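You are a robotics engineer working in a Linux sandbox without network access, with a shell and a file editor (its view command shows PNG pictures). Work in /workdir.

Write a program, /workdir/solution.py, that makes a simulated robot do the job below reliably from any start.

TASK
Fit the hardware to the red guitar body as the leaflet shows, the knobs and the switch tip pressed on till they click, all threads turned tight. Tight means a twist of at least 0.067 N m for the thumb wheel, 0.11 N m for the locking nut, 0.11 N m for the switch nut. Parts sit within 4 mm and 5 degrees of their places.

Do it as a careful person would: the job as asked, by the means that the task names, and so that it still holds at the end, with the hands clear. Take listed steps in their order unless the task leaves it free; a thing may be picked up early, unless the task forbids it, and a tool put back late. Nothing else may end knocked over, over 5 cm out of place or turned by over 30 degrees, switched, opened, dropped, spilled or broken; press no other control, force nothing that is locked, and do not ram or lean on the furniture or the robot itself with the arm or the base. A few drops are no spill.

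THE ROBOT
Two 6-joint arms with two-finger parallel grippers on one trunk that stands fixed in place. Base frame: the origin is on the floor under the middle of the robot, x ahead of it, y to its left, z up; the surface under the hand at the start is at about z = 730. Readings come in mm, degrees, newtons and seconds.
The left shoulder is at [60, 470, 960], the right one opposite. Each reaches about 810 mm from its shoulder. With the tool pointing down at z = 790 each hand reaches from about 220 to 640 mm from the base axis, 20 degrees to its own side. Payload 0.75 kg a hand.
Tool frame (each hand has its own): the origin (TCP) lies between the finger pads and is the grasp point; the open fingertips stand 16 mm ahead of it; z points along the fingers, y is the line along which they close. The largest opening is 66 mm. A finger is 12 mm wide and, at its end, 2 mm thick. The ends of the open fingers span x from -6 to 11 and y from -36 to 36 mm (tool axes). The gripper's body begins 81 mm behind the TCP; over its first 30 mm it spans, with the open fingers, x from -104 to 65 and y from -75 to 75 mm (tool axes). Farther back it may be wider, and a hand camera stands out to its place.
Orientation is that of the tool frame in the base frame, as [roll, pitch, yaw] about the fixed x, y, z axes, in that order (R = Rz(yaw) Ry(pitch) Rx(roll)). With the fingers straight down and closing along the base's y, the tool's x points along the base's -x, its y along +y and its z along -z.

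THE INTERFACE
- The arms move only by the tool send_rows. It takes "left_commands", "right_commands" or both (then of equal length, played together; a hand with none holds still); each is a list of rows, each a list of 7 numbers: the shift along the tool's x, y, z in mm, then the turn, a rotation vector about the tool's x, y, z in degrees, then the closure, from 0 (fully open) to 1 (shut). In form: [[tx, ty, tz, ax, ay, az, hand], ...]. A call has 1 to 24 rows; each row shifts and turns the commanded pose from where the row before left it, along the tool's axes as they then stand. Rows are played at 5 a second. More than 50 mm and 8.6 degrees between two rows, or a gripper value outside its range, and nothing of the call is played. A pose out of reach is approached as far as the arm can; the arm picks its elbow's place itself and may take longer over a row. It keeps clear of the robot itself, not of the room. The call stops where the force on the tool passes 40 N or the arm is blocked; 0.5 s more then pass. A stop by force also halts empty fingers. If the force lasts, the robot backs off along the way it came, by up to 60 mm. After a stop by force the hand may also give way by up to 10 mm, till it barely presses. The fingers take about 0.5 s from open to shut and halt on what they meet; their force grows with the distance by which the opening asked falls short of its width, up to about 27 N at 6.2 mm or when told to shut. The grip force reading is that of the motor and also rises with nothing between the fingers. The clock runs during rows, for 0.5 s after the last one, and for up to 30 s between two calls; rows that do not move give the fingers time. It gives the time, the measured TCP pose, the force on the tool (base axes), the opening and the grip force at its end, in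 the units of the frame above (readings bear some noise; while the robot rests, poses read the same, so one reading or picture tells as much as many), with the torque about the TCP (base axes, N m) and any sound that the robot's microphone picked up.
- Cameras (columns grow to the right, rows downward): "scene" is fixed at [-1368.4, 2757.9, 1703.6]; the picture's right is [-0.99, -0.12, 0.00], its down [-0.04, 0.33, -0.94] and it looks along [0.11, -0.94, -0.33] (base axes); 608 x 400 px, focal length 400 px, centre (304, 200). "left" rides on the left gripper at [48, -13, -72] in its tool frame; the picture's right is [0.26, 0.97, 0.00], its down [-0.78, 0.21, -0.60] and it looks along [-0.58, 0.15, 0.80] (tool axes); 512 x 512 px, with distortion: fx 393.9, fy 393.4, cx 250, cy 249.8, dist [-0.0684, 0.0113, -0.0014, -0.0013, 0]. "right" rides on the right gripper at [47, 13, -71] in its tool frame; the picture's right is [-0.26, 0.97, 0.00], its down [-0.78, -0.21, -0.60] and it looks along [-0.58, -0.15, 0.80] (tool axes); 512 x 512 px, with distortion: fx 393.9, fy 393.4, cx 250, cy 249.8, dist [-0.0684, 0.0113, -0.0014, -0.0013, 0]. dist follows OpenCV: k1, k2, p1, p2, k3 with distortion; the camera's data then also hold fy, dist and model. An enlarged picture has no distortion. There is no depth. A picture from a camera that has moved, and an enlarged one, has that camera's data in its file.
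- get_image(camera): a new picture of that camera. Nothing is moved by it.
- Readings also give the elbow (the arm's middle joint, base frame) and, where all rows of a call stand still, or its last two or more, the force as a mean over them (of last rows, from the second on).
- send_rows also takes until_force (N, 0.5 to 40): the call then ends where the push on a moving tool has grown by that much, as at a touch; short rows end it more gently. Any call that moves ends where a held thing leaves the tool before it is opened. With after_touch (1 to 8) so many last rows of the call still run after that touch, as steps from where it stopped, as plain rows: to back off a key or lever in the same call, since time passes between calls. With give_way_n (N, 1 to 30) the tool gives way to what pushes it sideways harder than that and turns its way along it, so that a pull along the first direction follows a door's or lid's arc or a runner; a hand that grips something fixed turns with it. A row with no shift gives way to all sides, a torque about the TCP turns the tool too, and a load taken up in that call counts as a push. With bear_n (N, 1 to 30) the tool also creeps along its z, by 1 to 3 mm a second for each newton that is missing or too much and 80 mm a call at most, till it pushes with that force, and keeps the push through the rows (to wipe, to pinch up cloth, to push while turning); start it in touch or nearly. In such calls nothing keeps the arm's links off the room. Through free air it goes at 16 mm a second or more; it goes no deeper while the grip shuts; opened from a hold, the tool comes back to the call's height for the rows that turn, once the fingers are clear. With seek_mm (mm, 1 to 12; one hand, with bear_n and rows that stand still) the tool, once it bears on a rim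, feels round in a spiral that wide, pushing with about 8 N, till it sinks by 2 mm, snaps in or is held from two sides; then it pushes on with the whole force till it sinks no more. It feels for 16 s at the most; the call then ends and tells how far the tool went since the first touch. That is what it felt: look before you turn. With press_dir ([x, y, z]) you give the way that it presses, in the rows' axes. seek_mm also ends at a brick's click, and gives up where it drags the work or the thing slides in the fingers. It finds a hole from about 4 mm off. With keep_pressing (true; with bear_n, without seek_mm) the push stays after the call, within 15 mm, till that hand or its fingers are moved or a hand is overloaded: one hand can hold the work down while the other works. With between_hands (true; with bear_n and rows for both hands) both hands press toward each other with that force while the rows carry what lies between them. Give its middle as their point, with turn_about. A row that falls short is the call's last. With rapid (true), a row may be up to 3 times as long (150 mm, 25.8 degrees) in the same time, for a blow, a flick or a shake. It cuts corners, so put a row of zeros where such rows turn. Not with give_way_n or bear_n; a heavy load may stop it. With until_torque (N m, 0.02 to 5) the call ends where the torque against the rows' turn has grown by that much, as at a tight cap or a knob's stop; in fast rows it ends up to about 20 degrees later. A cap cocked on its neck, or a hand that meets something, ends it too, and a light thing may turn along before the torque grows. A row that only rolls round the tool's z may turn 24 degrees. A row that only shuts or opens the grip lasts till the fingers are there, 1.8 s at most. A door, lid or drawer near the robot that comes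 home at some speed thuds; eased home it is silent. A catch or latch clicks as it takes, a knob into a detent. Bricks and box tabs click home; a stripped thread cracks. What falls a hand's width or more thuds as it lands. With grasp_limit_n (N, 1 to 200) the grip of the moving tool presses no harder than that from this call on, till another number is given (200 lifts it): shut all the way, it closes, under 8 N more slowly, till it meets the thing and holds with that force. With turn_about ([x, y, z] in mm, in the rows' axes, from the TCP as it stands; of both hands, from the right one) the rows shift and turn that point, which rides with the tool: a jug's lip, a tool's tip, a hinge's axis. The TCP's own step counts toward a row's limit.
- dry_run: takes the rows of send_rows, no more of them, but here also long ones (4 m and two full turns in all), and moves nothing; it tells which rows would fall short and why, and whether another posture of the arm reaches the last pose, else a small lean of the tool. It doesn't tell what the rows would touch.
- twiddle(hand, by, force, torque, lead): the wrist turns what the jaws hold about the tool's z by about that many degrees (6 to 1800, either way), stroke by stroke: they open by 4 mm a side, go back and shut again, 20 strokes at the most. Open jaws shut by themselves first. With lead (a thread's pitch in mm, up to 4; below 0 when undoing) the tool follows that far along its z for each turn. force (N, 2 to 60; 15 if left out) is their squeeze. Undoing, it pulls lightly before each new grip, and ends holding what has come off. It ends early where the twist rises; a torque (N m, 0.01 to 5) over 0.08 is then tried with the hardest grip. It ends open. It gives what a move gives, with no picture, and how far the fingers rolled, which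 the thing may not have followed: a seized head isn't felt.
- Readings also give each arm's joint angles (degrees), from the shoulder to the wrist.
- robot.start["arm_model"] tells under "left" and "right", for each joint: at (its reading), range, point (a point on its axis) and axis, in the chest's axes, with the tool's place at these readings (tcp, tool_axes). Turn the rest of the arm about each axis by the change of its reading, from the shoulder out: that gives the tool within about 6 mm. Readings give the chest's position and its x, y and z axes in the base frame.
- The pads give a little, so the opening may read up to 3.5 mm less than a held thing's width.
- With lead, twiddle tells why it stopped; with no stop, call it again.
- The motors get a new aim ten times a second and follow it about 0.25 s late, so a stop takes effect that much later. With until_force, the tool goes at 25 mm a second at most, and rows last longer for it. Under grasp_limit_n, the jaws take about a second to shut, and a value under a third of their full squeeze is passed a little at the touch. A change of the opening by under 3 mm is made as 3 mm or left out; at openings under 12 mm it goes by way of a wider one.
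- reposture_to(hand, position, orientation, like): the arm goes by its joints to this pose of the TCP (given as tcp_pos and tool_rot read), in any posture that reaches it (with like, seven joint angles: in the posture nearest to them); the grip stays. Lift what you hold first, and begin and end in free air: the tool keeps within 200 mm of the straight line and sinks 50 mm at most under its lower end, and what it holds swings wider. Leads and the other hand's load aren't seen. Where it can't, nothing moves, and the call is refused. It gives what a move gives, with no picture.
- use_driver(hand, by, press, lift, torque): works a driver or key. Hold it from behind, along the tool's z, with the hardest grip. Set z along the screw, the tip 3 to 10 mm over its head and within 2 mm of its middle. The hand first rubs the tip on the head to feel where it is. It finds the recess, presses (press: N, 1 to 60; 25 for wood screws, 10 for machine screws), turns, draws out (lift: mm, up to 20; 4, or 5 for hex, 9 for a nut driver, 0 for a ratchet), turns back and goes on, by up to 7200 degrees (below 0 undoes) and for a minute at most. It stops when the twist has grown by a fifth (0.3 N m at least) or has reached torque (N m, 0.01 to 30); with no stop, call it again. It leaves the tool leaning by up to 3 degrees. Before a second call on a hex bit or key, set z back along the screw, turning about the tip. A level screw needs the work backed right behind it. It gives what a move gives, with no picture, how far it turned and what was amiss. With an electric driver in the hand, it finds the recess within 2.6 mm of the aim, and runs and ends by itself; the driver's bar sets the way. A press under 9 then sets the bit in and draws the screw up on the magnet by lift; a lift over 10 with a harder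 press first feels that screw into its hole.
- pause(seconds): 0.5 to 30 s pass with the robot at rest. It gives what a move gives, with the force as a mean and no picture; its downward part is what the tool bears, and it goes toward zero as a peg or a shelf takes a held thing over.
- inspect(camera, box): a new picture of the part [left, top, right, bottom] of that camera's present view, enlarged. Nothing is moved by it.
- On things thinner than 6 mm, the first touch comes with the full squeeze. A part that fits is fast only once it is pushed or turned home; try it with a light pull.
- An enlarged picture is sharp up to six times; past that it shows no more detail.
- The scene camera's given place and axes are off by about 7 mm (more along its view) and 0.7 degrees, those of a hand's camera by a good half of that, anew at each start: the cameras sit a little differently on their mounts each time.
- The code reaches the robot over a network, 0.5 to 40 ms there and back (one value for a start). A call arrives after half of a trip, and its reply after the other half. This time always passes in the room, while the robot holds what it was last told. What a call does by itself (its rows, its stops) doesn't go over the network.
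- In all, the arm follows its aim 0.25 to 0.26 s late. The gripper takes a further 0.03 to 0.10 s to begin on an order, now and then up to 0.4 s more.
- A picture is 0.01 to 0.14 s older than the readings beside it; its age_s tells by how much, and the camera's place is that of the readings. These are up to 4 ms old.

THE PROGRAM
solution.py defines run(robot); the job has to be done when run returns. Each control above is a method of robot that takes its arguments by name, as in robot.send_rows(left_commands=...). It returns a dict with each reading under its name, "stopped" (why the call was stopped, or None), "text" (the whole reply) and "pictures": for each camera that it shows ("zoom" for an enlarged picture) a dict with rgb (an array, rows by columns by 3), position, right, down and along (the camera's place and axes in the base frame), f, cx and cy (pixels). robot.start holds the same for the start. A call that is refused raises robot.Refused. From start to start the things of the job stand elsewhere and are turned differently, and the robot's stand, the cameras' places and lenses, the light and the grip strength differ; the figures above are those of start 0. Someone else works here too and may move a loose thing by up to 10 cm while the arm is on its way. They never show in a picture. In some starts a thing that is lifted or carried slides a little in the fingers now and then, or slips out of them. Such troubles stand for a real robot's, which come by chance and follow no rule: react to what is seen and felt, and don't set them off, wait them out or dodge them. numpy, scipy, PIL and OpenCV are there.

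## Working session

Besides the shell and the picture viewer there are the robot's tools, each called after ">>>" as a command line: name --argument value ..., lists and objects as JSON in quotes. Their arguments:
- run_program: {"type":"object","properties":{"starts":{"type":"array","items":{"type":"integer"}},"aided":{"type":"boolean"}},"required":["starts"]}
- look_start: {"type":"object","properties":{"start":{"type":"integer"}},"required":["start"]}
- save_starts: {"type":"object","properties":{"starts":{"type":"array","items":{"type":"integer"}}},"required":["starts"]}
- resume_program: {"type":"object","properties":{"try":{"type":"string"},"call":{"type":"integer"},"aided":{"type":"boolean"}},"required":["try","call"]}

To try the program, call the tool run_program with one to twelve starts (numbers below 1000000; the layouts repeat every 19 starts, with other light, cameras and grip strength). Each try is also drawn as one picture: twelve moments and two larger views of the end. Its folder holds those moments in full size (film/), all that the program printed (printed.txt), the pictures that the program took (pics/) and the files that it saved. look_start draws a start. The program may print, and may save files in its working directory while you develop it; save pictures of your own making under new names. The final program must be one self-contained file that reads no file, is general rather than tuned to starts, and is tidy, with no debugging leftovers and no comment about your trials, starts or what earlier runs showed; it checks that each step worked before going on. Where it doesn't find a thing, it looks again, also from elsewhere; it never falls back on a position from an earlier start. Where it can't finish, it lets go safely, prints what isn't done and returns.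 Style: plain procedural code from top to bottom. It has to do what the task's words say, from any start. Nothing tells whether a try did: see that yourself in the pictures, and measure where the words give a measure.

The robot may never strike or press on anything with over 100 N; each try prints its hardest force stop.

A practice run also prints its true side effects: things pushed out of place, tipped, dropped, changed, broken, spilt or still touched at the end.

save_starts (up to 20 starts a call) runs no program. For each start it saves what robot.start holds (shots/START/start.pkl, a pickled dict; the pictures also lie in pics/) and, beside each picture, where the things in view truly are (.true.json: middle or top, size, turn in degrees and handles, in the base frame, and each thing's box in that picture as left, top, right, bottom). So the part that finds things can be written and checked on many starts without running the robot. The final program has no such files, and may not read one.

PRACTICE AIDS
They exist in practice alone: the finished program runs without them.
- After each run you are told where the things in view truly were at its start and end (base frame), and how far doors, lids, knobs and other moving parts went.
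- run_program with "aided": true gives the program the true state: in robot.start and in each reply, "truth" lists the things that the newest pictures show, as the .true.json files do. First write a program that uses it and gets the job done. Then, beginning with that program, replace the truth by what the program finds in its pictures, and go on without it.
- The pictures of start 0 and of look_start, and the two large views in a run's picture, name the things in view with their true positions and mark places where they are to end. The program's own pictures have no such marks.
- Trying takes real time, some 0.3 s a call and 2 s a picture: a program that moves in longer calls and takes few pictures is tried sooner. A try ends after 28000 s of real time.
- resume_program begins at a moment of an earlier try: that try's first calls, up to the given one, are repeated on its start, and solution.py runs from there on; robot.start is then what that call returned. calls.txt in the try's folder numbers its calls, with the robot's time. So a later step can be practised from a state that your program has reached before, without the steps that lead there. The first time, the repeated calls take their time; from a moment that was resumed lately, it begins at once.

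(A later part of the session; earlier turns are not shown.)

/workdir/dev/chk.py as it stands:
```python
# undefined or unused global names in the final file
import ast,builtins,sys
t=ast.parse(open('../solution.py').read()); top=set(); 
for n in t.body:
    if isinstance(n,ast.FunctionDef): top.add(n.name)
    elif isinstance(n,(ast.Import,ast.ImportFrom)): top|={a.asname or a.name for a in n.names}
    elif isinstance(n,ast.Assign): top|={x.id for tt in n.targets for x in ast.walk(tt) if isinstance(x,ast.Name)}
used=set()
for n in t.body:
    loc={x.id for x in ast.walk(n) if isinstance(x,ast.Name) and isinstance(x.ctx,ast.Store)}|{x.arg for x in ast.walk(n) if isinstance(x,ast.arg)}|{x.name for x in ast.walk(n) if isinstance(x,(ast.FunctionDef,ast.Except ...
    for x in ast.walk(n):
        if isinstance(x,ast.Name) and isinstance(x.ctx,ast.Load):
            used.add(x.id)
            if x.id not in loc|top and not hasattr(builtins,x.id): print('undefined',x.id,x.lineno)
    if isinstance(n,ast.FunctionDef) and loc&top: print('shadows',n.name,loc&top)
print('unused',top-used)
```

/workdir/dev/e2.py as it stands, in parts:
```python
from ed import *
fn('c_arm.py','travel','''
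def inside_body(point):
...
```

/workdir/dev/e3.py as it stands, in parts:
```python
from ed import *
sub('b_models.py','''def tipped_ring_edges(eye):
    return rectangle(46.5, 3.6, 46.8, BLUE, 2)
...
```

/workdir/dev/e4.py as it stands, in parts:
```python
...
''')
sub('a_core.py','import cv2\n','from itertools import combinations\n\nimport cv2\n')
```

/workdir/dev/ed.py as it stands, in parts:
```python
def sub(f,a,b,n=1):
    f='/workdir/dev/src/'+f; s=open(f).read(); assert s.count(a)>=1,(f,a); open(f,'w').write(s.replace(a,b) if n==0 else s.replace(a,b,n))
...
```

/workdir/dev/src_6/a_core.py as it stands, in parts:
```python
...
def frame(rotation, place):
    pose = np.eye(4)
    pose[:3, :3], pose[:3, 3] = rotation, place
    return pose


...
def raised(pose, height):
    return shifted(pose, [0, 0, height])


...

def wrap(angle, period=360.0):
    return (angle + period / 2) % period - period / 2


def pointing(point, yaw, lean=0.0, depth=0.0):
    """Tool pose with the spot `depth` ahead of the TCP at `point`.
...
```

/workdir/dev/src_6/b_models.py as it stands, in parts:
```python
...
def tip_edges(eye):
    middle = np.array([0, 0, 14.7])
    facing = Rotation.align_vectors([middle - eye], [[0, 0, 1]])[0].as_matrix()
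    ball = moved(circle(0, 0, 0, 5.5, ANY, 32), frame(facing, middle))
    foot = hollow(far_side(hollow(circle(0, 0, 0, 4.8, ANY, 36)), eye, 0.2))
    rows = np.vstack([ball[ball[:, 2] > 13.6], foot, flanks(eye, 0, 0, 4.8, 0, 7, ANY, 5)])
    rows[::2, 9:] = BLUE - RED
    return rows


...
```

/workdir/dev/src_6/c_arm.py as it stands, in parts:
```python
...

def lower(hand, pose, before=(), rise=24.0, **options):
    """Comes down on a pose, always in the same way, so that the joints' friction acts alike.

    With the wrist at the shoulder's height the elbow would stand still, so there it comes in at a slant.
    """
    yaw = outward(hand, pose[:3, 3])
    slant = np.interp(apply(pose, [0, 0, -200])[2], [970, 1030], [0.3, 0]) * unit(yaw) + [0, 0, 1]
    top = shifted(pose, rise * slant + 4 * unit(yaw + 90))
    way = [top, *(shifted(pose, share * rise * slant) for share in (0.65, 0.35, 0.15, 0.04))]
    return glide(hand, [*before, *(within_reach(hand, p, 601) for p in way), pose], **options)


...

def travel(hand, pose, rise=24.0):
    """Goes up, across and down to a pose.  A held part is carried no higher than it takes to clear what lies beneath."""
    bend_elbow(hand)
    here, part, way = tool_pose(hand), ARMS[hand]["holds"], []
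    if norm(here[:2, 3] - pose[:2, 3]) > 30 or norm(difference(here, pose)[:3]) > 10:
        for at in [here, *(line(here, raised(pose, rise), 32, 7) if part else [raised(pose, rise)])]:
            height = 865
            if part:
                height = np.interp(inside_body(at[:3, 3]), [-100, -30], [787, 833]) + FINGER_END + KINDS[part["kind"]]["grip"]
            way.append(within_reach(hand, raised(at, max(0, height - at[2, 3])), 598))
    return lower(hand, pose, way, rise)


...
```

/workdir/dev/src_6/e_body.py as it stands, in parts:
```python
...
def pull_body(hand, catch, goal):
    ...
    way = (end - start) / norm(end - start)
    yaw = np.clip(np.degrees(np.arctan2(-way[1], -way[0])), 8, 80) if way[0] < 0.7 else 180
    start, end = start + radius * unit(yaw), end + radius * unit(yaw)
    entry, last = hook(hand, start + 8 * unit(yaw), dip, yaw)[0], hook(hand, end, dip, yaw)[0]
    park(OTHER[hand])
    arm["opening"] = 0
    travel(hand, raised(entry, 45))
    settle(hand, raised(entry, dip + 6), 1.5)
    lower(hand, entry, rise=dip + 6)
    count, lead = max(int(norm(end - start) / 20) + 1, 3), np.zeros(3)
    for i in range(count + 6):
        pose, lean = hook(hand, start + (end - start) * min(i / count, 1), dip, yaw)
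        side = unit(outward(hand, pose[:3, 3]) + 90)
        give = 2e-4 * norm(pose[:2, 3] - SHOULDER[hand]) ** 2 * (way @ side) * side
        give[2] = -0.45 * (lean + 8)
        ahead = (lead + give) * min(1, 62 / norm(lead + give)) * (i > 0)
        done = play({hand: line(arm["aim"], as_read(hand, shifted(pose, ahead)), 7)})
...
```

```bash
cd /workdir/dev; cat > e7.py <<'E'
from ed import *
sub('a_core.py','''def wrap(angle, period=360.0):
    return (angle + period / 2) % period - period / 2


''','')
sub('b_models.py','facing = Rotation','toward = Rotation'); sub('b_models.py','frame(facing, middle)','frame(toward, middle)')
sub('c_arm.py','before=(), rise=24.0','before=(), drop=24.0'); sub('c_arm.py','rise * slant','drop * slant',0)
sub('c_arm.py','def travel(hand, pose, rise=24.0)','def travel(hand, pose, drop=24.0)'); sub('c_arm.py','raised(pose, rise)','raised(pose, drop)',0); sub('c_arm.py','way, rise)','way, drop)')
sub('e_body.py','rise=dip','drop=dip')
E
python3 e7.py; ./build.sh final; python3 -m py_compile ../solution.py; python3 chk.py; grep -n "rise" ../solution.py | grep -v "rise(hand"; sed -n '/^def lower(/,/^def settle/p;/^def travel/,/^def rise/p' ../solution.py; rm -rf src_6; cp -r src src_6; cp ../solution.py final_6.py
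```

```text
shadows edge_rows {'outward'}
shadows segment {'outward'}
unused {'run'}
def lower(hand, pose, before=(), drop=24.0, **options):
    """Comes down on a pose, always in the same way, so that the joints' friction acts alike.

    With the wrist at the shoulder's height the elbow would stand still, so there it comes in at a slant.
    """
    yaw = outward(hand, pose[:3, 3])
    slant = np.interp(apply(pose, [0, 0, -200])[2], [970, 1030], [0.3, 0]) * unit(yaw) + [0, 0, 1]
    top = shifted(pose, drop * slant + 4 * unit(yaw + 90))
    way = [top, *(shifted(pose, share * drop * slant) for share in (0.65, 0.35, 0.15, 0.04))]
    return glide(hand, [*before, *(within_reach(hand, p, 601) for p in way), pose], **options)


def settle(hand, pose, tolerance, strokes=8):
def travel(hand, pose, drop=24.0):
    """Goes up, across and down to a pose.  A held part is carried no higher than it takes to clear what lies beneath."""
    bend_elbow(hand)
    here, part, way = tool_pose(hand), ARMS[hand]["holds"], []
    if norm(here[:2, 3] - pose[:2, 3]) > 30 or norm(difference(here, pose)[:3]) > 10:
        for at in [here, *(line(here, raised(pose, drop), 32, 7) if part else [raised(pose, drop)])]:
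            height = 865
            if part:
                height = np.interp(inside_body(at[:3, 3]), [-100, -30], [787, 833]) + FINGER_END + KINDS[part["kind"]]["grip"]
            way.append(within_reach(hand, raised(at, max(0, height - at[2, 3])), 598))
    return lower(hand, pose, way, drop)


def rise(hand, height):
```

>>> run_program --starts '[120,121,122,123,124,125,126,127,128,129,130,131]'

```text
start 120: the program ran to its end; ended at 1722 s after 1168 calls; force stops 1, the hardest at 40 N; side effects: none; picture: runs/071_start120/film.png
truly, at the start (base frame, mm): open-coil pickup middle [498.0, 245.0, 742.0], turned -79.0 degrees; pickup ring middle [635.0, -379.0, 749.0], turned -84.0 degrees; covered pickup middle [496.0, 328.0, 742.0], turned -98.0 degrees; pickup ring middle [645.0, -479.0, 749.0], turned -84.0 degrees; guitar bridge middle [676.0, 243.0, 736.0], turned -70.0 degrees; tailpiece middle [690.0, 343.0, 737.0], turned -123.0 degrees; switch washer middle [544.0, -369.0, 748.0], turned -84.0 degrees; thumb wheel middle [483.0, -361.0, 749.0], turned -84.0 degrees; locking nut middle [494.0, -472.0, 746.0], turned -84.0 degrees; thumb wheel middle [488.0, -416.0, 749.0], turned -84.0 degrees; locking nut middle [500.0, -528.0, 746.0], turned -84.0 degrees; volume knob middle [423.0, -367.0, 747.0], turned -84.0 degrees; volume knob middle [434.0, -478.0, 747.0], turned -84.0 degrees; tone knob middle [429.0, -422.0, 747.0], turned -84.0 degrees; tone knob middle [440.0, -534.0, 747.0], turned -84.0 degrees; switch nut middle [551.0, -438.0, 751.0], turned -84.0 degrees
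truly, at the end (base frame, mm): covered pickup middle [384.0, -192.0, 777.0], turned -78.0 degrees; pickup ring middle [383.0, -192.0, 782.0], turned -79.0 degrees; tailpiece middle [346.0, -13.0, 790.0], turned -79.0 degrees; locking nut middle [386.0, -5.0, 801.0], turned -56.0 degrees; valve middle [453.0, 475.0, 779.0], turned -90.0 degrees; valve holder middle [453.0, 475.0, 739.0], turned -90.0 degrees; parts board middle [547.0, -438.0, 740.0], turned -84.0 degrees; guitar body middle [362.0, -94.0, 769.0], turned -79.0 degrees; scrap tray middle [583.0, 460.0, 746.0], turned -90.0 degrees; valve cage middle [486.0, 690.0, 855.0], turned -90.0 degrees
All parts are fitted.

start 121: the program ran to its end; ended at 1790 s after 1209 calls; force stops 0; side effects: none; picture: runs/071_start121/film.png
truly, at the start (base frame, mm): open-coil pickup middle [415.0, 256.0, 742.0], turned -75.0 degrees; pickup ring middle [642.0, -364.0, 749.0], turned -81.0 degrees; covered pickup middle [390.0, 346.0, 742.0], turned -59.0 degrees; pickup ring middle [658.0, -462.0, 749.0], turned -81.0 degrees; guitar bridge middle [522.0, 258.0, 736.0], turned -66.0 degrees; tailpiece middle [715.0, 299.0, 737.0], turned -101.0 degrees; switch washer middle [550.0, -359.0, 748.0], turned -81.0 degrees; thumb wheel middle [488.0, -355.0, 749.0], turned -81.0 degrees; locking nut middle [507.0, -465.0, 746.0], turned -81.0 degrees; thumb wheel middle [497.0, -410.0, 749.0], turned -81.0 degrees; locking nut middle [516.0, -520.0, 746.0], turned -81.0 degrees; volume knob middle [429.0, -365.0, 747.0], turned -81.0 degrees; volume knob middle [447.0, -475.0, 747.0], turned -81.0 degrees; tone knob middle [438.0, -420.0, 747.0], turned -81.0 degrees; tone knob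 middle [456.0, -530.0, 747.0], turned -81.0 degrees; switch nut middle [561.0, -428.0, 751.0], turned -81.0 degrees
truly, at the end (base frame, mm): covered pickup middle [384.0, -185.0, 777.0], turned -77.0 degrees; pickup ring middle [384.0, -185.0, 782.0], turned -78.0 degrees; tailpiece middle [347.0, -7.0, 790.0], turned -78.0 degrees; locking nut middle [386.0, 1.0, 801.0], turned -47.0 degrees; valve middle [453.0, 475.0, 779.0], turned -90.0 degrees; valve holder middle [453.0, 475.0, 739.0], turned -90.0 degrees; guitar body middle [363.0, -88.0, 769.0], turned -78.0 degrees; parts board middle [558.0, -428.0, 740.0], turned -80.0 degrees; scrap tray middle [583.0, 460.0, 746.0], turned -90.0 degrees; valve cage middle [486.0, 690.0, 855.0], turned -90.0 degrees; valve middle [486.0, 702.0, 833.0], turned -90.0 degrees
All parts are fitted.

start 122: the program ran to its end; ended at 1729 s after 1185 calls; force stops 2, the hardest at 40 N; side effects: none; picture: runs/071_start122/film.png
truly, at the start (base frame, mm): open-coil pickup middle [498.0, 273.0, 742.0], turned -93.0 degrees; pickup ring middle [663.0, -393.0, 749.0], turned -99.0 degrees; covered pickup middle [377.0, 324.0, 742.0], turned -81.0 degrees; pickup ring middle [648.0, -492.0, 749.0], turned -99.0 degrees; guitar bridge middle [619.0, 256.0, 736.0], turned -88.0 degrees; tailpiece middle [597.0, 335.0, 737.0], turned -84.0 degrees; switch washer middle [577.0, -359.0, 748.0], turned -99.0 degrees; thumb wheel middle [520.0, -336.0, 749.0], turned -99.0 degrees; locking nut middle [503.0, -447.0, 746.0], turned -99.0 degrees; thumb wheel middle [512.0, -391.0, 749.0], turned -99.0 degrees; locking nut middle [494.0, -502.0, 746.0], turned -99.0 degrees; volume knob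 middle [461.0, -327.0, 747.0], turned -99.0 degrees; volume knob middle [444.0, -437.0, 747.0], turned -99.0 degrees; tone knob middle [452.0, -382.0, 747.0], turned -99.0 degrees; tone knob middle [435.0, -493.0, 747.0], turned -99.0 degrees; switch nut middle [567.0, -428.0, 751.0], turned -99.0 degrees
truly, at the end (base frame, mm): covered pickup middle [392.0, -186.0, 777.0], turned -77.0 degrees; pickup ring middle [391.0, -187.0, 782.0], turned -77.0 degrees; tailpiece middle [348.0, -9.0, 790.0], turned -76.0 degrees; valve middle [453.0, 475.0, 779.0], turned -90.0 degrees; valve holder middle [453.0, 475.0, 739.0], turned -90.0 degrees; guitar body middle [367.0, -89.0, 769.0], turned -77.0 degrees; parts board middle [564.0, -428.0, 740.0], turned -99.0 degrees; scrap tray middle [583.0, 460.0, 746.0], turned -90.0 degrees; burnt valve middle [486.0, 644.0, 833.0], turned -90.0 degrees; valve cage middle [486.0, 690.0, 855.0], turned -90.0 degrees; valve middle [486.0, 702.0, 833.0], turned -90.0 degrees
All parts are fitted.

start 123: the program ran to its end; ended at 1667 s after 1141 calls; force stops 0; side effects: none; picture: runs/071_start123/film.png
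truly, at the start (base frame, mm): open-coil pickup middle [501.0, 291.0, 742.0], turned -77.0 degrees; pickup ring middle [582.0, -377.0, 749.0], turned -82.0 degrees; covered pickup middle [378.0, 318.0, 742.0], turned -96.0 degrees; pickup ring middle [596.0, -476.0, 749.0], turned -82.0 degrees; guitar bridge middle [596.0, 237.0, 736.0], turned -94.0 degrees; tailpiece middle [581.0, 348.0, 737.0], turned -89.0 degrees; switch washer middle [490.0, -370.0, 748.0], turned -82.0 degrees; thumb wheel middle [428.0, -365.0, 749.0], turned -82.0 degrees; locking nut middle [445.0, -476.0, 746.0], turned -82.0 degrees; thumb wheel middle [437.0, -420.0, 749.0], turned -82.0 degrees; locking nut middle [453.0, -531.0, 746.0], turned -82.0 degrees; volume knob middle [369.0, -374.0, 747.0], turned -82.0 degrees; volume knob middle [385.0, -484.0, 747.0], turned -82.0 degrees; tone knob middle [377.0, -429.0, 747.0], turned -82.0 degrees; tone knob middle [393.0, -540.0, 747.0], turned -82.0 degrees; switch nut middle [500.0, -440.0, 751.0], turned -82.0 degrees
truly, at the end (base frame, mm): covered pickup middle [370.0, -194.0, 777.0], turned -84.0 degrees; pickup ring middle [370.0, -193.0, 782.0], turned -84.0 degrees; tailpiece middle [351.0, -12.0, 790.0], turned -85.0 degrees; locking nut middle [392.0, -8.0, 801.0], turned -55.0 degrees; valve middle [453.0, 475.0, 779.0], turned -90.0 degrees; valve holder middle [453.0, 475.0, 739.0], turned -90.0 degrees; parts board middle [499.0, -439.0, 740.0], turned -82.0 degrees; guitar body middle [359.0, -94.0, 769.0], turned -84.0 degrees; scrap tray middle [583.0, 460.0, 746.0], turned -90.0 degrees; burnt valve middle [486.0, 644.0, 833.0], turned -90.0 degrees; valve cage middle [486.0, 690.0, 855.0], turned -90.0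 degrees; valve middle [486.0, 702.0, 833.0], turned -90.0 degrees
All parts are fitted.

start 124: the program ran to its end; ended at 1637 s after 1143 calls; force stops 0; side effects: none; picture: runs/071_start124/film.png
truly, at the start (base frame, mm): open-coil pickup middle [502.0, 289.0, 742.0], turned -89.0 degrees; pickup ring middle [575.0, -371.0, 749.0], turned -98.0 degrees; covered pickup middle [469.0, 348.0, 742.0], turned -88.0 degrees; pickup ring middle [561.0, -470.0, 749.0], turned -98.0 degrees; tailpiece middle [648.0, 328.0, 737.0], turned -74.0 degrees; switch washer middle [489.0, -338.0, 748.0], turned -98.0 degrees; thumb wheel middle [431.0, -316.0, 749.0], turned -98.0 degrees; locking nut middle [416.0, -427.0, 746.0], turned -98.0 degrees; thumb wheel middle [424.0, -371.0, 749.0], turned -98.0 degrees; locking nut middle [408.0, -482.0, 746.0], turned -98.0 degrees; volume knob middle [372.0, -307.0, 747.0], turned -98.0 degrees; volume knob middle [356.0, -418.0, 747.0], turned -98.0 degrees; tone knob middle [364.0, -363.0, 747.0], turned -98.0 degrees; tone knob middle [348.0, -474.0, 747.0], turned -98.0 degrees; switch nut middle [479.0, -407.0, 751.0], turned -98.0 degrees; switch tip middle [470.0, -472.0, 749.0], turned -98.0 degrees
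truly, at the end (base frame, mm): covered pickup middle [385.0, -187.0, 777.0], turned -79.0 degrees; pickup ring middle [384.0, -188.0, 782.0], turned -79.0 degrees; tailpiece middle [349.0, -9.0, 790.0], turned -79.0 degrees; switch washer middle [299.0, -180.0, 778.0], turned -64.0 degrees; locking nut middle [389.0, -1.0, 801.0], turned -72.0 degrees; valve middle [453.0, 475.0, 779.0], turned -90.0 degrees; parts board middle [479.0, -412.0, 740.0], turned -97.0 degrees; valve holder middle [453.0, 475.0, 739.0], turned -90.0 degrees; guitar body middle [364.0, -90.0, 769.0], turned -79.0 degrees; scrap tray middle [583.0, 460.0, 746.0], turned -90.0 degrees; valve cage middle [486.0, 690.0, 855.0], turned -90.0 degrees
All parts are fitted.

start 125: the program ran to its end; ended at 1586 s after 1114 calls; force stops 0; side effects: none; picture: runs/071_start125/film.png
truly, at the start (base frame, mm): open-coil pickup middle [475.0, 265.0, 742.0], turned -84.0 degrees; pickup ring middle [622.0, -417.0, 749.0], turned -108.0 degrees; covered pickup middle [420.0, 343.0, 742.0], turned -123.0 degrees; pickup ring middle [592.0, -512.0, 749.0], turned -108.0 degrees; guitar bridge middle [600.0, 264.0, 736.0], turned -79.0 degrees; tailpiece middle [539.0, 341.0, 737.0], turned -87.0 degrees; switch washer middle [542.0, -370.0, 748.0], turned -108.0 degrees; thumb wheel middle [489.0, -339.0, 749.0], turned -108.0 degrees; locking nut middle [456.0, -446.0, 746.0], turned -108.0 degrees; thumb wheel middle [472.0, -392.0, 749.0], turned -108.0 degrees; locking nut middle [439.0, -499.0, 746.0], turned -108.0 degrees; volume knob middle [432.0, -321.0, 747.0], turned -108.0 degrees; volume knob middle [398.0, -428.0, 747.0], turned -108.0 degrees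; tone knob middle [415.0, -374.0, 747.0], turned -108.0 degrees; tone knob middle [382.0, -481.0, 747.0], turned -108.0 degrees; switch nut middle [521.0, -437.0, 751.0], turned -108.0 degrees
truly, at the end (base frame, mm): covered pickup middle [387.0, -186.0, 777.0], turned -79.0 degrees; pickup ring middle [386.0, -186.0, 782.0], turned -79.0 degrees; tailpiece middle [350.0, -8.0, 790.0], turned -79.0 degrees; locking nut middle [390.0, 0.0, 801.0], turned -89.0 degrees; valve middle [453.0, 475.0, 779.0], turned -90.0 degrees; valve holder middle [453.0, 475.0, 739.0], turned -90.0 degrees; parts board middle [519.0, -437.0, 740.0], turned -107.0 degrees; guitar body middle [366.0, -89.0, 769.0], turned -79.0 degrees; scrap tray middle [583.0, 460.0, 746.0], turned -90.0 degrees; burnt valve middle [486.0, 644.0, 833.0], turned -90.0 degrees; valve cage middle [486.0, 690.0, 855.0], turned -90.0 degrees; valve middle [486.0, 702.0, 833.0], turned -90.0 degrees
All parts are fitted.

start 126: the program ran to its end; ended at 1694 s after 1174 calls; force stops 0; side effects: none; picture: runs/071_start126/film.png
truly, at the start (base frame, mm): open-coil pickup middle [476.0, 263.0, 742.0], turned -88.0 degrees; pickup ring middle [575.0, -355.0, 749.0], turned -80.0 degrees; covered pickup middle [500.0, 342.0, 742.0], turned -69.0 degrees; pickup ring middle [593.0, -453.0, 749.0], turned -80.0 degrees; guitar bridge middle [655.0, 254.0, 736.0], turned -93.0 degrees; tailpiece middle [701.0, 319.0, 737.0], turned -120.0 degrees; switch washer middle [483.0, -351.0, 748.0], turned -80.0 degrees; thumb wheel middle [422.0, -348.0, 749.0], turned -80.0 degrees; locking nut middle [441.0, -458.0, 746.0], turned -80.0 degrees; thumb wheel middle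 [431.0, -403.0, 749.0], turned -80.0 degrees; volume knob middle [363.0, -358.0, 747.0], turned -80.0 degrees; volume knob middle [382.0, -468.0, 747.0], turned -80.0 degrees; tone knob middle [372.0, -413.0, 747.0], turned -80.0 degrees; tone knob middle [392.0, -523.0, 747.0], turned -80.0 degrees; switch nut middle [495.0, -420.0, 751.0], turned -80.0 degrees; switch tip middle [507.0, -484.0, 749.0], turned -80.0 degrees
truly, at the end (base frame, mm): covered pickup middle [384.0, -188.0, 777.0], turned -80.0 degrees; pickup ring middle [384.0, -188.0, 782.0], turned -80.0 degrees; tailpiece middle [352.0, -9.0, 790.0], turned -80.0 degrees; locking nut middle [392.0, -2.0, 801.0], turned -65.0 degrees; valve middle [453.0, 475.0, 779.0], turned -90.0 degrees; parts board middle [494.0, -419.0, 740.0], turned -80.0 degrees; valve holder middle [453.0, 475.0, 739.0], turned -90.0 degrees; guitar body middle [366.0, -90.0, 769.0], turned -80.0 degrees; scrap tray middle [583.0, 460.0, 746.0], turned -90.0 degrees; burnt valve middle [486.0, 644.0, 833.0], turned -90.0 degrees; valve cage middle [486.0, 690.0, 855.0], turned -90.0 degrees; valve middle [486.0, 702.0, 833.0], turned -90.0 degrees
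All parts are fitted.

start 127: the program ran to its end; ended at 1812 s after 1262 calls; force stops 0; side effects: none; picture: runs/071_start127/film.png
truly, at the start (base frame, mm): open-coil pickup middle [466.0, 252.0, 742.0], turned -96.0 degrees; pickup ring middle [615.0, -369.0, 749.0], turned -81.0 degrees; covered pickup middle [408.0, 334.0, 742.0], turned -103.0 degrees; pickup ring middle [630.0, -467.0, 749.0], turned -81.0 degrees; guitar bridge middle [655.0, 259.0, 736.0], turned -80.0 degrees; tailpiece middle [574.0, 332.0, 737.0], turned -118.0 degrees; switch washer middle [523.0, -363.0, 748.0], turned -81.0 degrees; thumb wheel middle [461.0, -359.0, 749.0], turned -81.0 degrees; locking nut middle [479.0, -469.0, 746.0], turned -81.0 degrees; thumb wheel middle [470.0, -414.0, 749.0], turned -81.0 degrees; locking nut middle [488.0, -525.0, 746.0], turned -81.0 degrees; volume knob middle [402.0, -368.0, 747.0], turned -81.0 degrees; volume knob middle [420.0, -479.0, 747.0], turned -81.0 degrees; tone knob middle [411.0, -424.0, 747.0], turned -81.0 degrees; tone knob middle [428.0, -534.0, 747.0], turned -81.0 degrees; switch nut middle [534.0, -432.0, 751.0], turned -81.0 degrees
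truly, at the end (base frame, mm): covered pickup middle [410.0, -183.0, 778.0], turned -71.0 degrees; pickup ring middle [410.0, -182.0, 783.0], turned -71.0 degrees; tailpiece middle [351.0, -11.0, 790.0], turned -72.0 degrees; switch washer middle [324.0, -187.0, 779.0], turned -47.0 degrees; locking nut middle [389.0, 2.0, 801.0], turned -66.0 degrees; valve middle [453.0, 475.0, 779.0], turned -90.0 degrees; valve holder middle [453.0, 475.0, 739.0], turned -90.0 degrees; parts board middle [533.0, -432.0, 740.0], turned -81.0 degrees; guitar body middle [377.0, -89.0, 770.0], turned -71.0 degrees; scrap tray middle [583.0, 460.0, 746.0], turned -90.0 degrees; burnt valve middle [486.0, 644.0, 833.0], turned -90.0 degrees; valve cage middle [486.0, 690.0, 855.0], turned -90.0 degrees; valve middle [486.0, 702.0, 833.0], turned -90.0 degrees
All parts are fitted.

start 128: the program ran to its end; ended at 1827 s after 1230 calls; force stops 0; side effects: none; picture: runs/071_start128/film.png
truly, at the start (base frame, mm): open-coil pickup middle [506.0, 263.0, 742.0], turned -91.0 degrees; pickup ring middle [665.0, -342.0, 749.0], turned -87.0 degrees; covered pickup middle [475.0, 334.0, 742.0], turned -107.0 degrees; pickup ring middle [670.0, -442.0, 749.0], turned -87.0 degrees; guitar bridge middle [642.0, 250.0, 736.0], turned -88.0 degrees; tailpiece middle [641.0, 298.0, 737.0], turned -81.0 degrees; switch washer middle [574.0, -327.0, 748.0], turned -87.0 degrees; thumb wheel middle [513.0, -317.0, 749.0], turned -87.0 degrees; locking nut middle [519.0, -429.0, 746.0], turned -87.0 degrees; thumb wheel middle [516.0, -373.0, 749.0], turned -87.0 degrees; locking nut middle [523.0, -485.0, 746.0], turned -87.0 degrees; volume knob middle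 [453.0, -321.0, 747.0], turned -87.0 degrees; volume knob middle [460.0, -432.0, 747.0], turned -87.0 degrees; tone knob middle [456.0, -376.0, 747.0], turned -87.0 degrees; tone knob middle [463.0, -488.0, 747.0], turned -87.0 degrees; switch nut middle [578.0, -397.0, 751.0], turned -87.0 degrees
truly, at the end (base frame, mm): covered pickup middle [389.0, -179.0, 777.0], turned -77.0 degrees; pickup ring middle [389.0, -180.0, 782.0], turned -77.0 degrees; tailpiece middle [349.0, -1.0, 790.0], turned -78.0 degrees; locking nut middle [389.0, 7.0, 801.0], turned -65.0 degrees; valve middle [453.0, 475.0, 779.0], turned -90.0 degrees; valve holder middle [453.0, 475.0, 739.0], turned -90.0 degrees; guitar body middle [366.0, -82.0, 769.0], turned -78.0 degrees; parts board middle [574.0, -398.0, 740.0], turned -87.0 degrees; scrap tray middle [583.0, 460.0, 746.0], turned -90.0 degrees; valve cage middle [486.0, 690.0, 855.0], turned -90.0 degrees
All parts are fitted.

start 129: the program ran to its end; ended at 1726 s after 1180 calls; force stops 1, the hardest at 40 N; side effects: none; picture: runs/071_start129/film.png
truly, at the start (base frame, mm): open-coil pickup middle [396.0, 250.0, 742.0], turned -71.0 degrees; pickup ring middle [683.0, -352.0, 749.0], turned -82.0 degrees; covered pickup middle [474.0, 344.0, 742.0], turned -86.0 degrees; pickup ring middle [696.0, -451.0, 749.0], turned -82.0 degrees; guitar bridge middle [569.0, 244.0, 736.0], turned -86.0 degrees; tailpiece middle [634.0, 345.0, 737.0], turned -57.0 degrees; switch washer middle [591.0, -345.0, 748.0], turned -82.0 degrees; thumb wheel middle [529.0, -339.0, 749.0], turned -82.0 degrees; locking nut middle [545.0, -450.0, 746.0], turned -82.0 degrees; thumb wheel middle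 [537.0, -395.0, 749.0], turned -82.0 degrees; locking nut middle [553.0, -506.0, 746.0], turned -82.0 degrees; volume knob middle [470.0, -348.0, 747.0], turned -82.0 degrees; volume knob middle [485.0, -459.0, 747.0], turned -82.0 degrees; tone knob middle [478.0, -403.0, 747.0], turned -82.0 degrees; tone knob middle [493.0, -514.0, 747.0], turned -82.0 degrees; switch nut middle [600.0, -414.0, 751.0], turned -82.0 degrees
truly, at the end (base frame, mm): covered pickup middle [412.0, -175.0, 778.0], turned -71.0 degrees; pickup ring middle [411.0, -175.0, 783.0], turned -71.0 degrees; tailpiece middle [354.0, -3.0, 790.0], turned -72.0 degrees; locking nut middle [392.0, 9.0, 801.0], turned -43.0 degrees; valve middle [453.0, 475.0, 779.0], turned -90.0 degrees; valve holder middle [453.0, 475.0, 739.0], turned -90.0 degrees; guitar body middle [379.0, -82.0, 770.0], turned -71.0 degrees; parts board middle [597.0, -414.0, 740.0], turned -82.0 degrees; scrap tray middle [583.0, 460.0, 746.0], turned -90.0 degrees; burnt valve middle [486.0, 644.0, 833.0], turned -90.0 degrees; valve cage middle [486.0, 690.0, 855.0], turned -90.0 degrees; valve middle [486.0, 702.0, 833.0], turned -90.0 degrees
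All parts are fitted.

start 130: the program ran to its end; ended at 1687 s after 1169 calls; force stops 0; side effects: none; picture: runs/071_start130/film.png
truly, at the start (base frame, mm): open-coil pickup middle [381.0, 250.0, 742.0], turned -97.0 degrees; pickup ring middle [544.0, -401.0, 749.0], turned -107.0 degrees; covered pickup middle [374.0, 339.0, 742.0], turned -90.0 degrees; pickup ring middle [514.0, -496.0, 749.0], turned -107.0 degrees; tailpiece middle [728.0, 233.0, 737.0], turned -89.0 degrees; switch washer middle [464.0, -355.0, 748.0], turned -107.0 degrees; thumb wheel middle [411.0, -324.0, 749.0], turned -107.0 degrees; locking nut middle [378.0, -431.0, 746.0], turned -107.0 degrees; thumb wheel middle [394.0, -377.0, 749.0], turned -107.0 degrees; locking nut middle [361.0, -484.0, 746.0], turned -107.0 degrees; volume knob middle [353.0, -306.0, 747.0], turned -107.0 degrees; volume knob middle [320.0, -413.0, 747.0], turned -107.0 degrees; tone knob middle [337.0, -360.0, 747.0], turned -107.0 degrees; tone knob middle [304.0, -467.0, 747.0], turned -107.0 degrees; switch nut middle [443.0, -422.0, 751.0], turned -107.0 degrees; switch tip middle [424.0, -484.0, 749.0], turned -107.0 degrees
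truly, at the end (base frame, mm): covered pickup middle [391.0, -188.0, 777.0], turned -78.0 degrees; pickup ring middle [391.0, -188.0, 782.0], turned -78.0 degrees; tailpiece middle [353.0, -10.0, 790.0], turned -78.0 degrees; locking nut middle [393.0, -1.0, 801.0], turned -77.0 degrees; parts board middle [443.0, -422.0, 740.0], turned -107.0 degrees; valve middle [453.0, 475.0, 779.0], turned -90.0 degrees; valve holder middle [453.0, 475.0, 739.0], turned -90.0 degrees; guitar body middle [369.0, -90.0, 769.0], turned -78.0 degrees; scrap tray middle [583.0, 460.0, 746.0], turned -90.0 degrees; burnt valve middle [486.0, 644.0, 833.0], turned -90.0 degrees; valve cage middle [486.0, 690.0, 855.0], turned -90.0 degrees; valve middle [486.0, 702.0, 833.0], turned -90.0 degrees
All parts are fitted.

start 131: the program ran to its end; ended at 1627 s after 1139 calls; force stops 0; side effects: none; picture: runs/071_start131/film.png
truly, at the start (base frame, mm): open-coil pickup middle [374.0, 248.0, 742.0], turned -98.0 degrees; pickup ring middle [610.0, -420.0, 749.0], turned -110.0 degrees; covered pickup middle [445.0, 360.0, 742.0], turned -70.0 degrees; pickup ring middle [576.0, -514.0, 749.0], turned -110.0 degrees; guitar bridge middle [527.0, 254.0, 736.0], turned -95.0 degrees; tailpiece middle [738.0, 315.0, 737.0], turned -111.0 degrees; switch washer middle [533.0, -370.0, 748.0], turned -110.0 degrees; thumb wheel middle [481.0, -336.0, 749.0], turned -110.0 degrees; locking nut middle [442.0, -441.0, 746.0], turned -110.0 degrees; thumb wheel middle [462.0, -388.0, 749.0], turned -110.0 degrees; locking nut middle [423.0, -493.0, 746.0], turned -110.0 degrees; volume knob middle [425.0, -315.0, 747.0], turned -110.0 degrees; volume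 knob middle [386.0, -420.0, 747.0], turned -110.0 degrees; tone knob middle [406.0, -368.0, 747.0], turned -110.0 degrees; tone knob middle [367.0, -473.0, 747.0], turned -110.0 degrees; switch nut middle [508.0, -435.0, 751.0], turned -110.0 degrees
truly, at the end (base frame, mm): covered pickup middle [372.0, -189.0, 777.0], turned -81.0 degrees; pickup ring middle [371.0, -190.0, 782.0], turned -81.0 degrees; tailpiece middle [344.0, -9.0, 790.0], turned -81.0 degrees; locking nut middle [384.0, -3.0, 800.0], turned -92.0 degrees; valve middle [453.0, 475.0, 779.0], turned -90.0 degrees; valve holder middle [453.0, 475.0, 739.0], turned -90.0 degrees; parts board middle [506.0, -437.0, 740.0], turned -110.0 degrees; guitar body middle [356.0, -91.0, 769.0], turned -81.0 degrees; scrap tray middle [583.0, 460.0, 746.0], turned -90.0 degrees; valve cage middle [486.0, 690.0, 855.0], turned -90.0 degrees; valve middle [486.0, 702.0, 833.0], turned -90.0 degrees
All parts are fitted.
```

```bash
cd /workdir; ls runs | tail -20; ls runs/071_start120 runs/071_start120/film; ls runs/071_start120/pics | tail -12; cmp solution.py dev/final_6.py && echo same
```

```text
066_start108
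066_start109
066_start114
066_start118
067_start114
068_start103
069_start104
070_start106
071_start120
071_start121
071_start122
071_start123
071_start124
071_start125
071_start126
071_start127
071_start128
071_start129
071_start130
071_start131
runs/071_start120:
calls.txt
film
film.png
pics
printed.txt
solution.py

runs/071_start120/film:
00_0s.png
01_59s.png
02_103s.png
03_173s.png
04_279s.png
05_429s.png
06_590s.png
07_809s.png
08_996s.png
09_1225s.png
10_1432s.png
11_1722s.png
962_right.json
962_right.png
964_right.json
964_right.png
973_right.json
973_right.png
979_right.json
979_right.png
986_right.json
986_right.png
993_right.json
993_right.png
same
```

View /workdir/runs/071_start120/film.png

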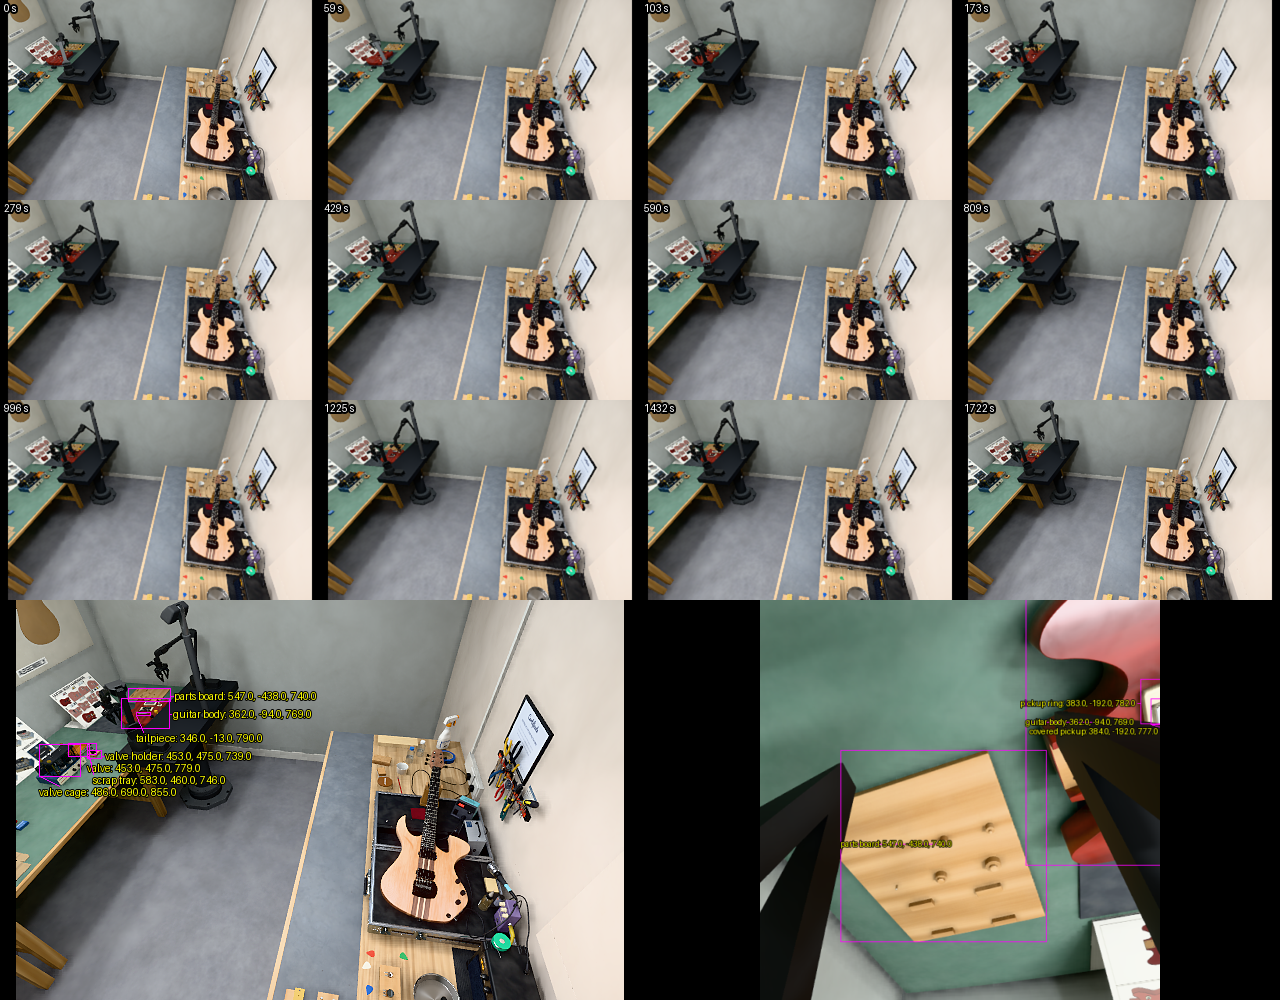

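```bash
cd /workdir; for s in 120 121; do cat runs/071_start$s/printed.txt; tail -5 runs/071_start$s/calls.txt; ls runs/071_start$s/pics/*.png | sort -t/ -k4 -n | tail -6; done; python3 -c "
from PIL import Image
print(Image.open('runs/071_start120/film.png').size, Image.open('runs/071_start120/film/11_1722s.png').size)"
```

```text
All parts are fitted.
1164 1714.4 s send_rows
1165 1715.1 s send_rows
1166 1716.1 s send_rows
1167 1718.4 s send_rows
1168 1722.2 s send_rows
runs/071_start120/pics/1205_right.png
runs/071_start120/pics/1207_right.png
runs/071_start120/pics/1211_right.png
runs/071_start120/pics/1213_right.png
runs/071_start120/pics/1215_right.png
runs/071_start120/pics/1225_right.png
All parts are fitted.
1205 1782.7 s send_rows
1206 1783.5 s send_rows
1207 1784.2 s send_rows
1208 1786.6 s send_rows
1209 1790.3 s send_rows
runs/071_start121/pics/1248_right.png
runs/071_start121/pics/1251_right.png
runs/071_start121/pics/1255_right.png
runs/071_start121/pics/1257_right.png
runs/071_start121/pics/1259_right.png
runs/071_start121/pics/1268_right.png
(1280, 1000) (640, 400)
```

```bash
cd /workdir; tail -150 solution.py; cat dev/off.py | head -60
```

```text
    return True


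def bear_down(hand, force, depth):
    """Pushes harder and harder, until a click, that force or that depth.

    Each joint is given just its share of a push straight down: a push from the side would jam the part.
    """
    start = tool_pose(hand)[2, 3]
    for push in np.minimum(np.arange(11, force + 10, 3), force):
        if WORLD["clicks"] or start - tool_pose(hand)[2, 3] > depth:
            return
        reply, aim = WORLD["reply"], ARMS[hand]["aim"]
        excess = np.r_[reply[hand + "_moment"], np.degrees(np.subtract(reply[hand + "_wrist_force"], [0, 0, push])) / 1000]
        turn = chain(hand, read_joints(hand))[1].T @ excess / STIFFNESS
        if not play({hand: [chain(hand, joints_for(hand, aim) + np.clip(turn, -0.5, 0.5))[0]]}):
            return


def press_from_above(hand, part):
    kind = KINDS[part["kind"]]
    top = place_of(part, kind["rest"] + kind["size"][2] + 4)[:3, 3]
    pose = pointing(top, facing(hand, top), 0, FINGER_END) @ level(-3.3, 0, 0)
    ARMS[hand]["opening"] = 0
    travel(hand, raised(pose, 10))
    settle(hand, pose, 0.8)
    push_down(hand, 7)
    bear_down(hand, 33, kind["rest"] - kind["home"] + 3)
    ease(hand)
    rise(hand, 40)


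def fasten(hand, part):
    """Screws or presses the seated part home and lets go; tells whether that was felt or heard."""
    kind, fast = KINDS[part["kind"]], True
    ARMS[hand]["holds"] = None
    if "twist" in kind:
        fast = run_down(hand, part) and pull_tight(hand, part)
    let_go(hand, part)
    if "clicks" in kind:
        for _ in range(2):
            if not WORLD["clicks"]:
                press_from_above(hand, part)
        fast = WORLD["clicks"] > 0
    return fast


def in_place(hand, part):
    """Tells whether a picture shows the part at home, and notes where a part with play has come to lie."""
    kind = KINDS[part["kind"]]
    ARMS[hand]["opening"] = FULL_OPENING
    for swing, distance in ((0, 170), (45, 190), (-45, 190), (0, 230)):
        point = place_of(part, kind["home"] + kind["size"][2] / 2)[:3, 3]
        travel(hand, viewpoint(hand, point, distance, outward(hand, point) + swing - 10))
        view = look(hand)
        refit(view, "body")
        home = place_of(part, kind["home"])
        pose, share = fit_part(view, part, [home], [1.5, 1.5, 2, 2, 2, 3])
        if share > 0.55 and (np.abs(difference(home, pose)) < [4, 4, 4, 2.5, 2.5, 3.2]).all():
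            pose, share = fit_part(view, part, [home], [0.1, 0.1, 2, 2, 2, 0.1])
            if share > 0.55 and "play" in kind:
                step = np.clip(difference(home, pose), -kind["play"], kind["play"]) * [0, 0, 1, 1, 1, 0]
                for other in PARTS:
                    if other["spot"] == part["spot"]:
                        other["place"] = nudge(other["place"], step)
            return True
    return False


# ------------------------------------------------------------------ the job

def begin(robot):
    """Sets up what is known at the start; the poses only tell where to look first."""
    start = robot.start
    WORLD.clear()
    WORLD.update(robot=robot, reply=start, chest=np.array(start["chest position"], float),
                 sightings=[], stands=[], clicks=0)
    for name, edges, pose in (("body", body_edges, level(550, 0, BODY_Z)), ("board", board_edges, level(520, -425, BOARD_Z))):
        WORLD[name] = {"edges": edges, "pose": pose, "z": pose[2, 3], "tilt": 0.15, "stand": None}
    PARTS[:] = [{"kind": kind, "spot": spot, "place": level(*spot, 0), "holder": slot, "slot": slot,
                 "pose": level(440 if "pickup" in kind else 640, 300, BENCH_Z),
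                 "seen": slot is not None, "fitted": False, "felt": [], "turned": 0.0}
                for kind, spot, slot in STEPS]
    for hand in HANDS:
        picture = start["pictures"][hand]
        axes = Rotation.from_matrix(np.array([picture["right"], picture["down"], picture["along"]]).T).as_matrix()
        ARMS[hand] = {"model": start["arm_model"][hand], "errors": np.zeros(len(ERROR_SPREAD)),
                      "mount": inv(read_pose(hand)) @ frame(axes, picture["position"]),
                      "aim": read_pose(hand), "lag": np.zeros(6), "opening": FULL_OPENING, "holds": None}


def prepare():
    """Calibrates the cameras and the arms, and draws the body within reach; tells whether all that worked."""
    if not (all(calibrate_camera(hand) for hand in HANDS)
            and all(survey(name, name) or survey(name, name) for name in ("board", "body")) and draw_body_near()):
        return False
    survey("body", "body near")
    return True


def install(part):
    """Fetches, seats and fastens one part; tells whether it is fast in its place.

    After any mishap it looks where the part is and goes on from there.
    """
    kind, tried = KINDS[part["kind"]], False
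    for attempt in range(14):
        if not (part["seen"] or (attempt == 0 and find_part(part)) or recover(part)):
            return False
        part["pose"], part["seen"] = whereabouts(part), False
        if on_thread(part):
            seated = resume_turning("right", part)
        else:
            seated, tried = fetch(part) and seat("right", part), False
        if seated:
            if fasten("right", part) and ("clicks" in kind or in_place("right", part) or tried):
                return True
            part["pose"], part["seen"], tried = seated_pose(part), "clicks" in kind, True
        elif ARMS["right"]["holds"]:
            part["seen"] = put_down("right", part, 45)
    return False


def finish():
    for hand in HANDS:
        if ARMS[hand]["holds"]:
            put_down(hand, ARMS[hand]["holds"], 45)
        ARMS[hand]["opening"] = FULL_OPENING
        park(hand)


def run(robot):
    begin(robot)
    try:
        if prepare():
            for part in PARTS:
                part["fitted"] = install(part)
                if not part["fitted"]:
                    break
                if part["spot"] == STUDS[0]:
                    keep_body_clear()
        else:
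            print("The body and the parts board could not be found and brought within reach.")
    except robot.Refused as refusal:
        print("A move was refused:", refusal)
        for hand in HANDS:
            forget_aim(hand)
    finish()
    missing = [part["kind"] for part in PARTS if not part["fitted"]]
    print("Not done: " + ", ".join(missing) if missing else "All parts are fitted.")
# offline helpers: load the sources and a saved view
import glob,pickle,cv2,numpy as np
src="".join(open(f).read() for f in sorted(glob.glob('/workdir/dev/src/[a-y]_*.py')))
dlog=print; exec(src)
np.set_printoptions(precision=2,suppress=True,linewidth=200)
def load(path):
    v,png,st=pickle.load(open(path,'rb'))
    if v['mask'].shape!=(512,512): v['mask']=cv2.imdecode(v['mask'],0)
    v['rgb']=cv2.imdecode(png,1); v['image']=cv2.GaussianBlur(np.float32(v['rgb']),(0,0),0.8)
    W,A,P,n,reply=pickle.loads(st); WORLD.clear(); WORLD.update(W); ARMS.update(A); PARTS[:]=P
    WORLD['body']['edges'],WORLD['board']['edges']=body_edges,board_edges; WORLD['reply']=reply
    return v
def draw(view,model,pose,scale=1,box=None):
    C=inv(pose)@view['camera']; E=model(C[:3,3]); E=E[in_sight(view,C,E[:,:3])]
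    im=np.ascontiguousarray(view['rgb'][:,:,::-1]); x0=y0=0
    if box is not None: x0,y0,x1,y1=box; im=im[y0:y1,x0:x1]
    im=cv2.resize(im,None,fx=scale,fy=scale,interpolation=cv2.INTER_CUBIC)
    if len(E):
        u,n=edge_normals(view,C,E); d,ok=nearest_edges(view,E,u,n,2); ok&=np.abs(d)<1.2
        for q,k in zip((u-[x0,y0]+.5)*scale-.5,ok): cv2.circle(im,(int(q[0]*16),int(q[1]*16)),16,(0,220,0) if k else (255,0,255),-1,cv2.LINE_AA,4)
    return im
def calls(run):
    out=[]; fh=open('/workdir/runs/%s/calls.pkl'%run,'rb')
    while True:
        try: out.append(pickle.load(fh))
        except EOFError: return out
def plot(x,y,title='',c=None,lines=False,size=(400,300)):
    im=np.full((size[1],size[0],3),255,np.uint8); x,y=np.asarray(x,float),np.asarray(y,float)
    lo=np.array([x.min(),y.min()]); sp=np.array([np.ptp(x),np.ptp(y)])+1e-9
    f=lambda a,b:(int(35+(a-lo[0])/sp[0]*(size[0]-45)),int(size[1]-20-(b-lo[1])/sp[1]*(size[1]-40)))
    for k in (0,1):
        st=10**np.floor(np.log10(sp[k]/3)); st*=1 if sp[k]/st<8 else 2 if sp[k]/st<16 else 5
        for t in np.arange(np.ceil(lo[k]/st),(lo[k]+sp[k])/st)*st:
            p=f(t,lo[1]) if k==0 else f(lo[0],t); q=f(t,lo[1]+sp[1]) if k==0 else f(lo[0]+sp[0],t)
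            cv2.line(im,p,q,(220,)*3); cv2.putText(im,'%g'%round(t,4),(p[0]-8,p[1]+14) if k==0 else (1,p[1]+4),0,.35,(0,0,0))
    c=np.arange(len(x)) if c is None else np.asarray(c,float); col=cv2.applyColorMap(np.uint8(255*(c-c.min())/(np.ptp(c)+1e-9))[:,None],cv2.COLORMAP_JET)[:,0]
    for i in range(len(x)):
        cv2.circle(im,f(x[i],y[i]),2,tuple(map(int,col[i])),-1)
        if lines and i: cv2.line(im,f(x[i-1],y[i-1]),f(x[i],y[i]),(150,)*3)
    cv2.putText(im,title,(40,13),0,.45,(0,0,0)); return im
def grid(ims,cols,out='/workdir/pics/m1.png'):
    ims=list(ims)
    while len(ims)%cols: ims.append(np.zeros_like(ims[0]))
    cv2.imwrite(out,np.vstack([np.hstack(ims[i:i+cols]) for i in range(0,len(ims),cols)]))
```

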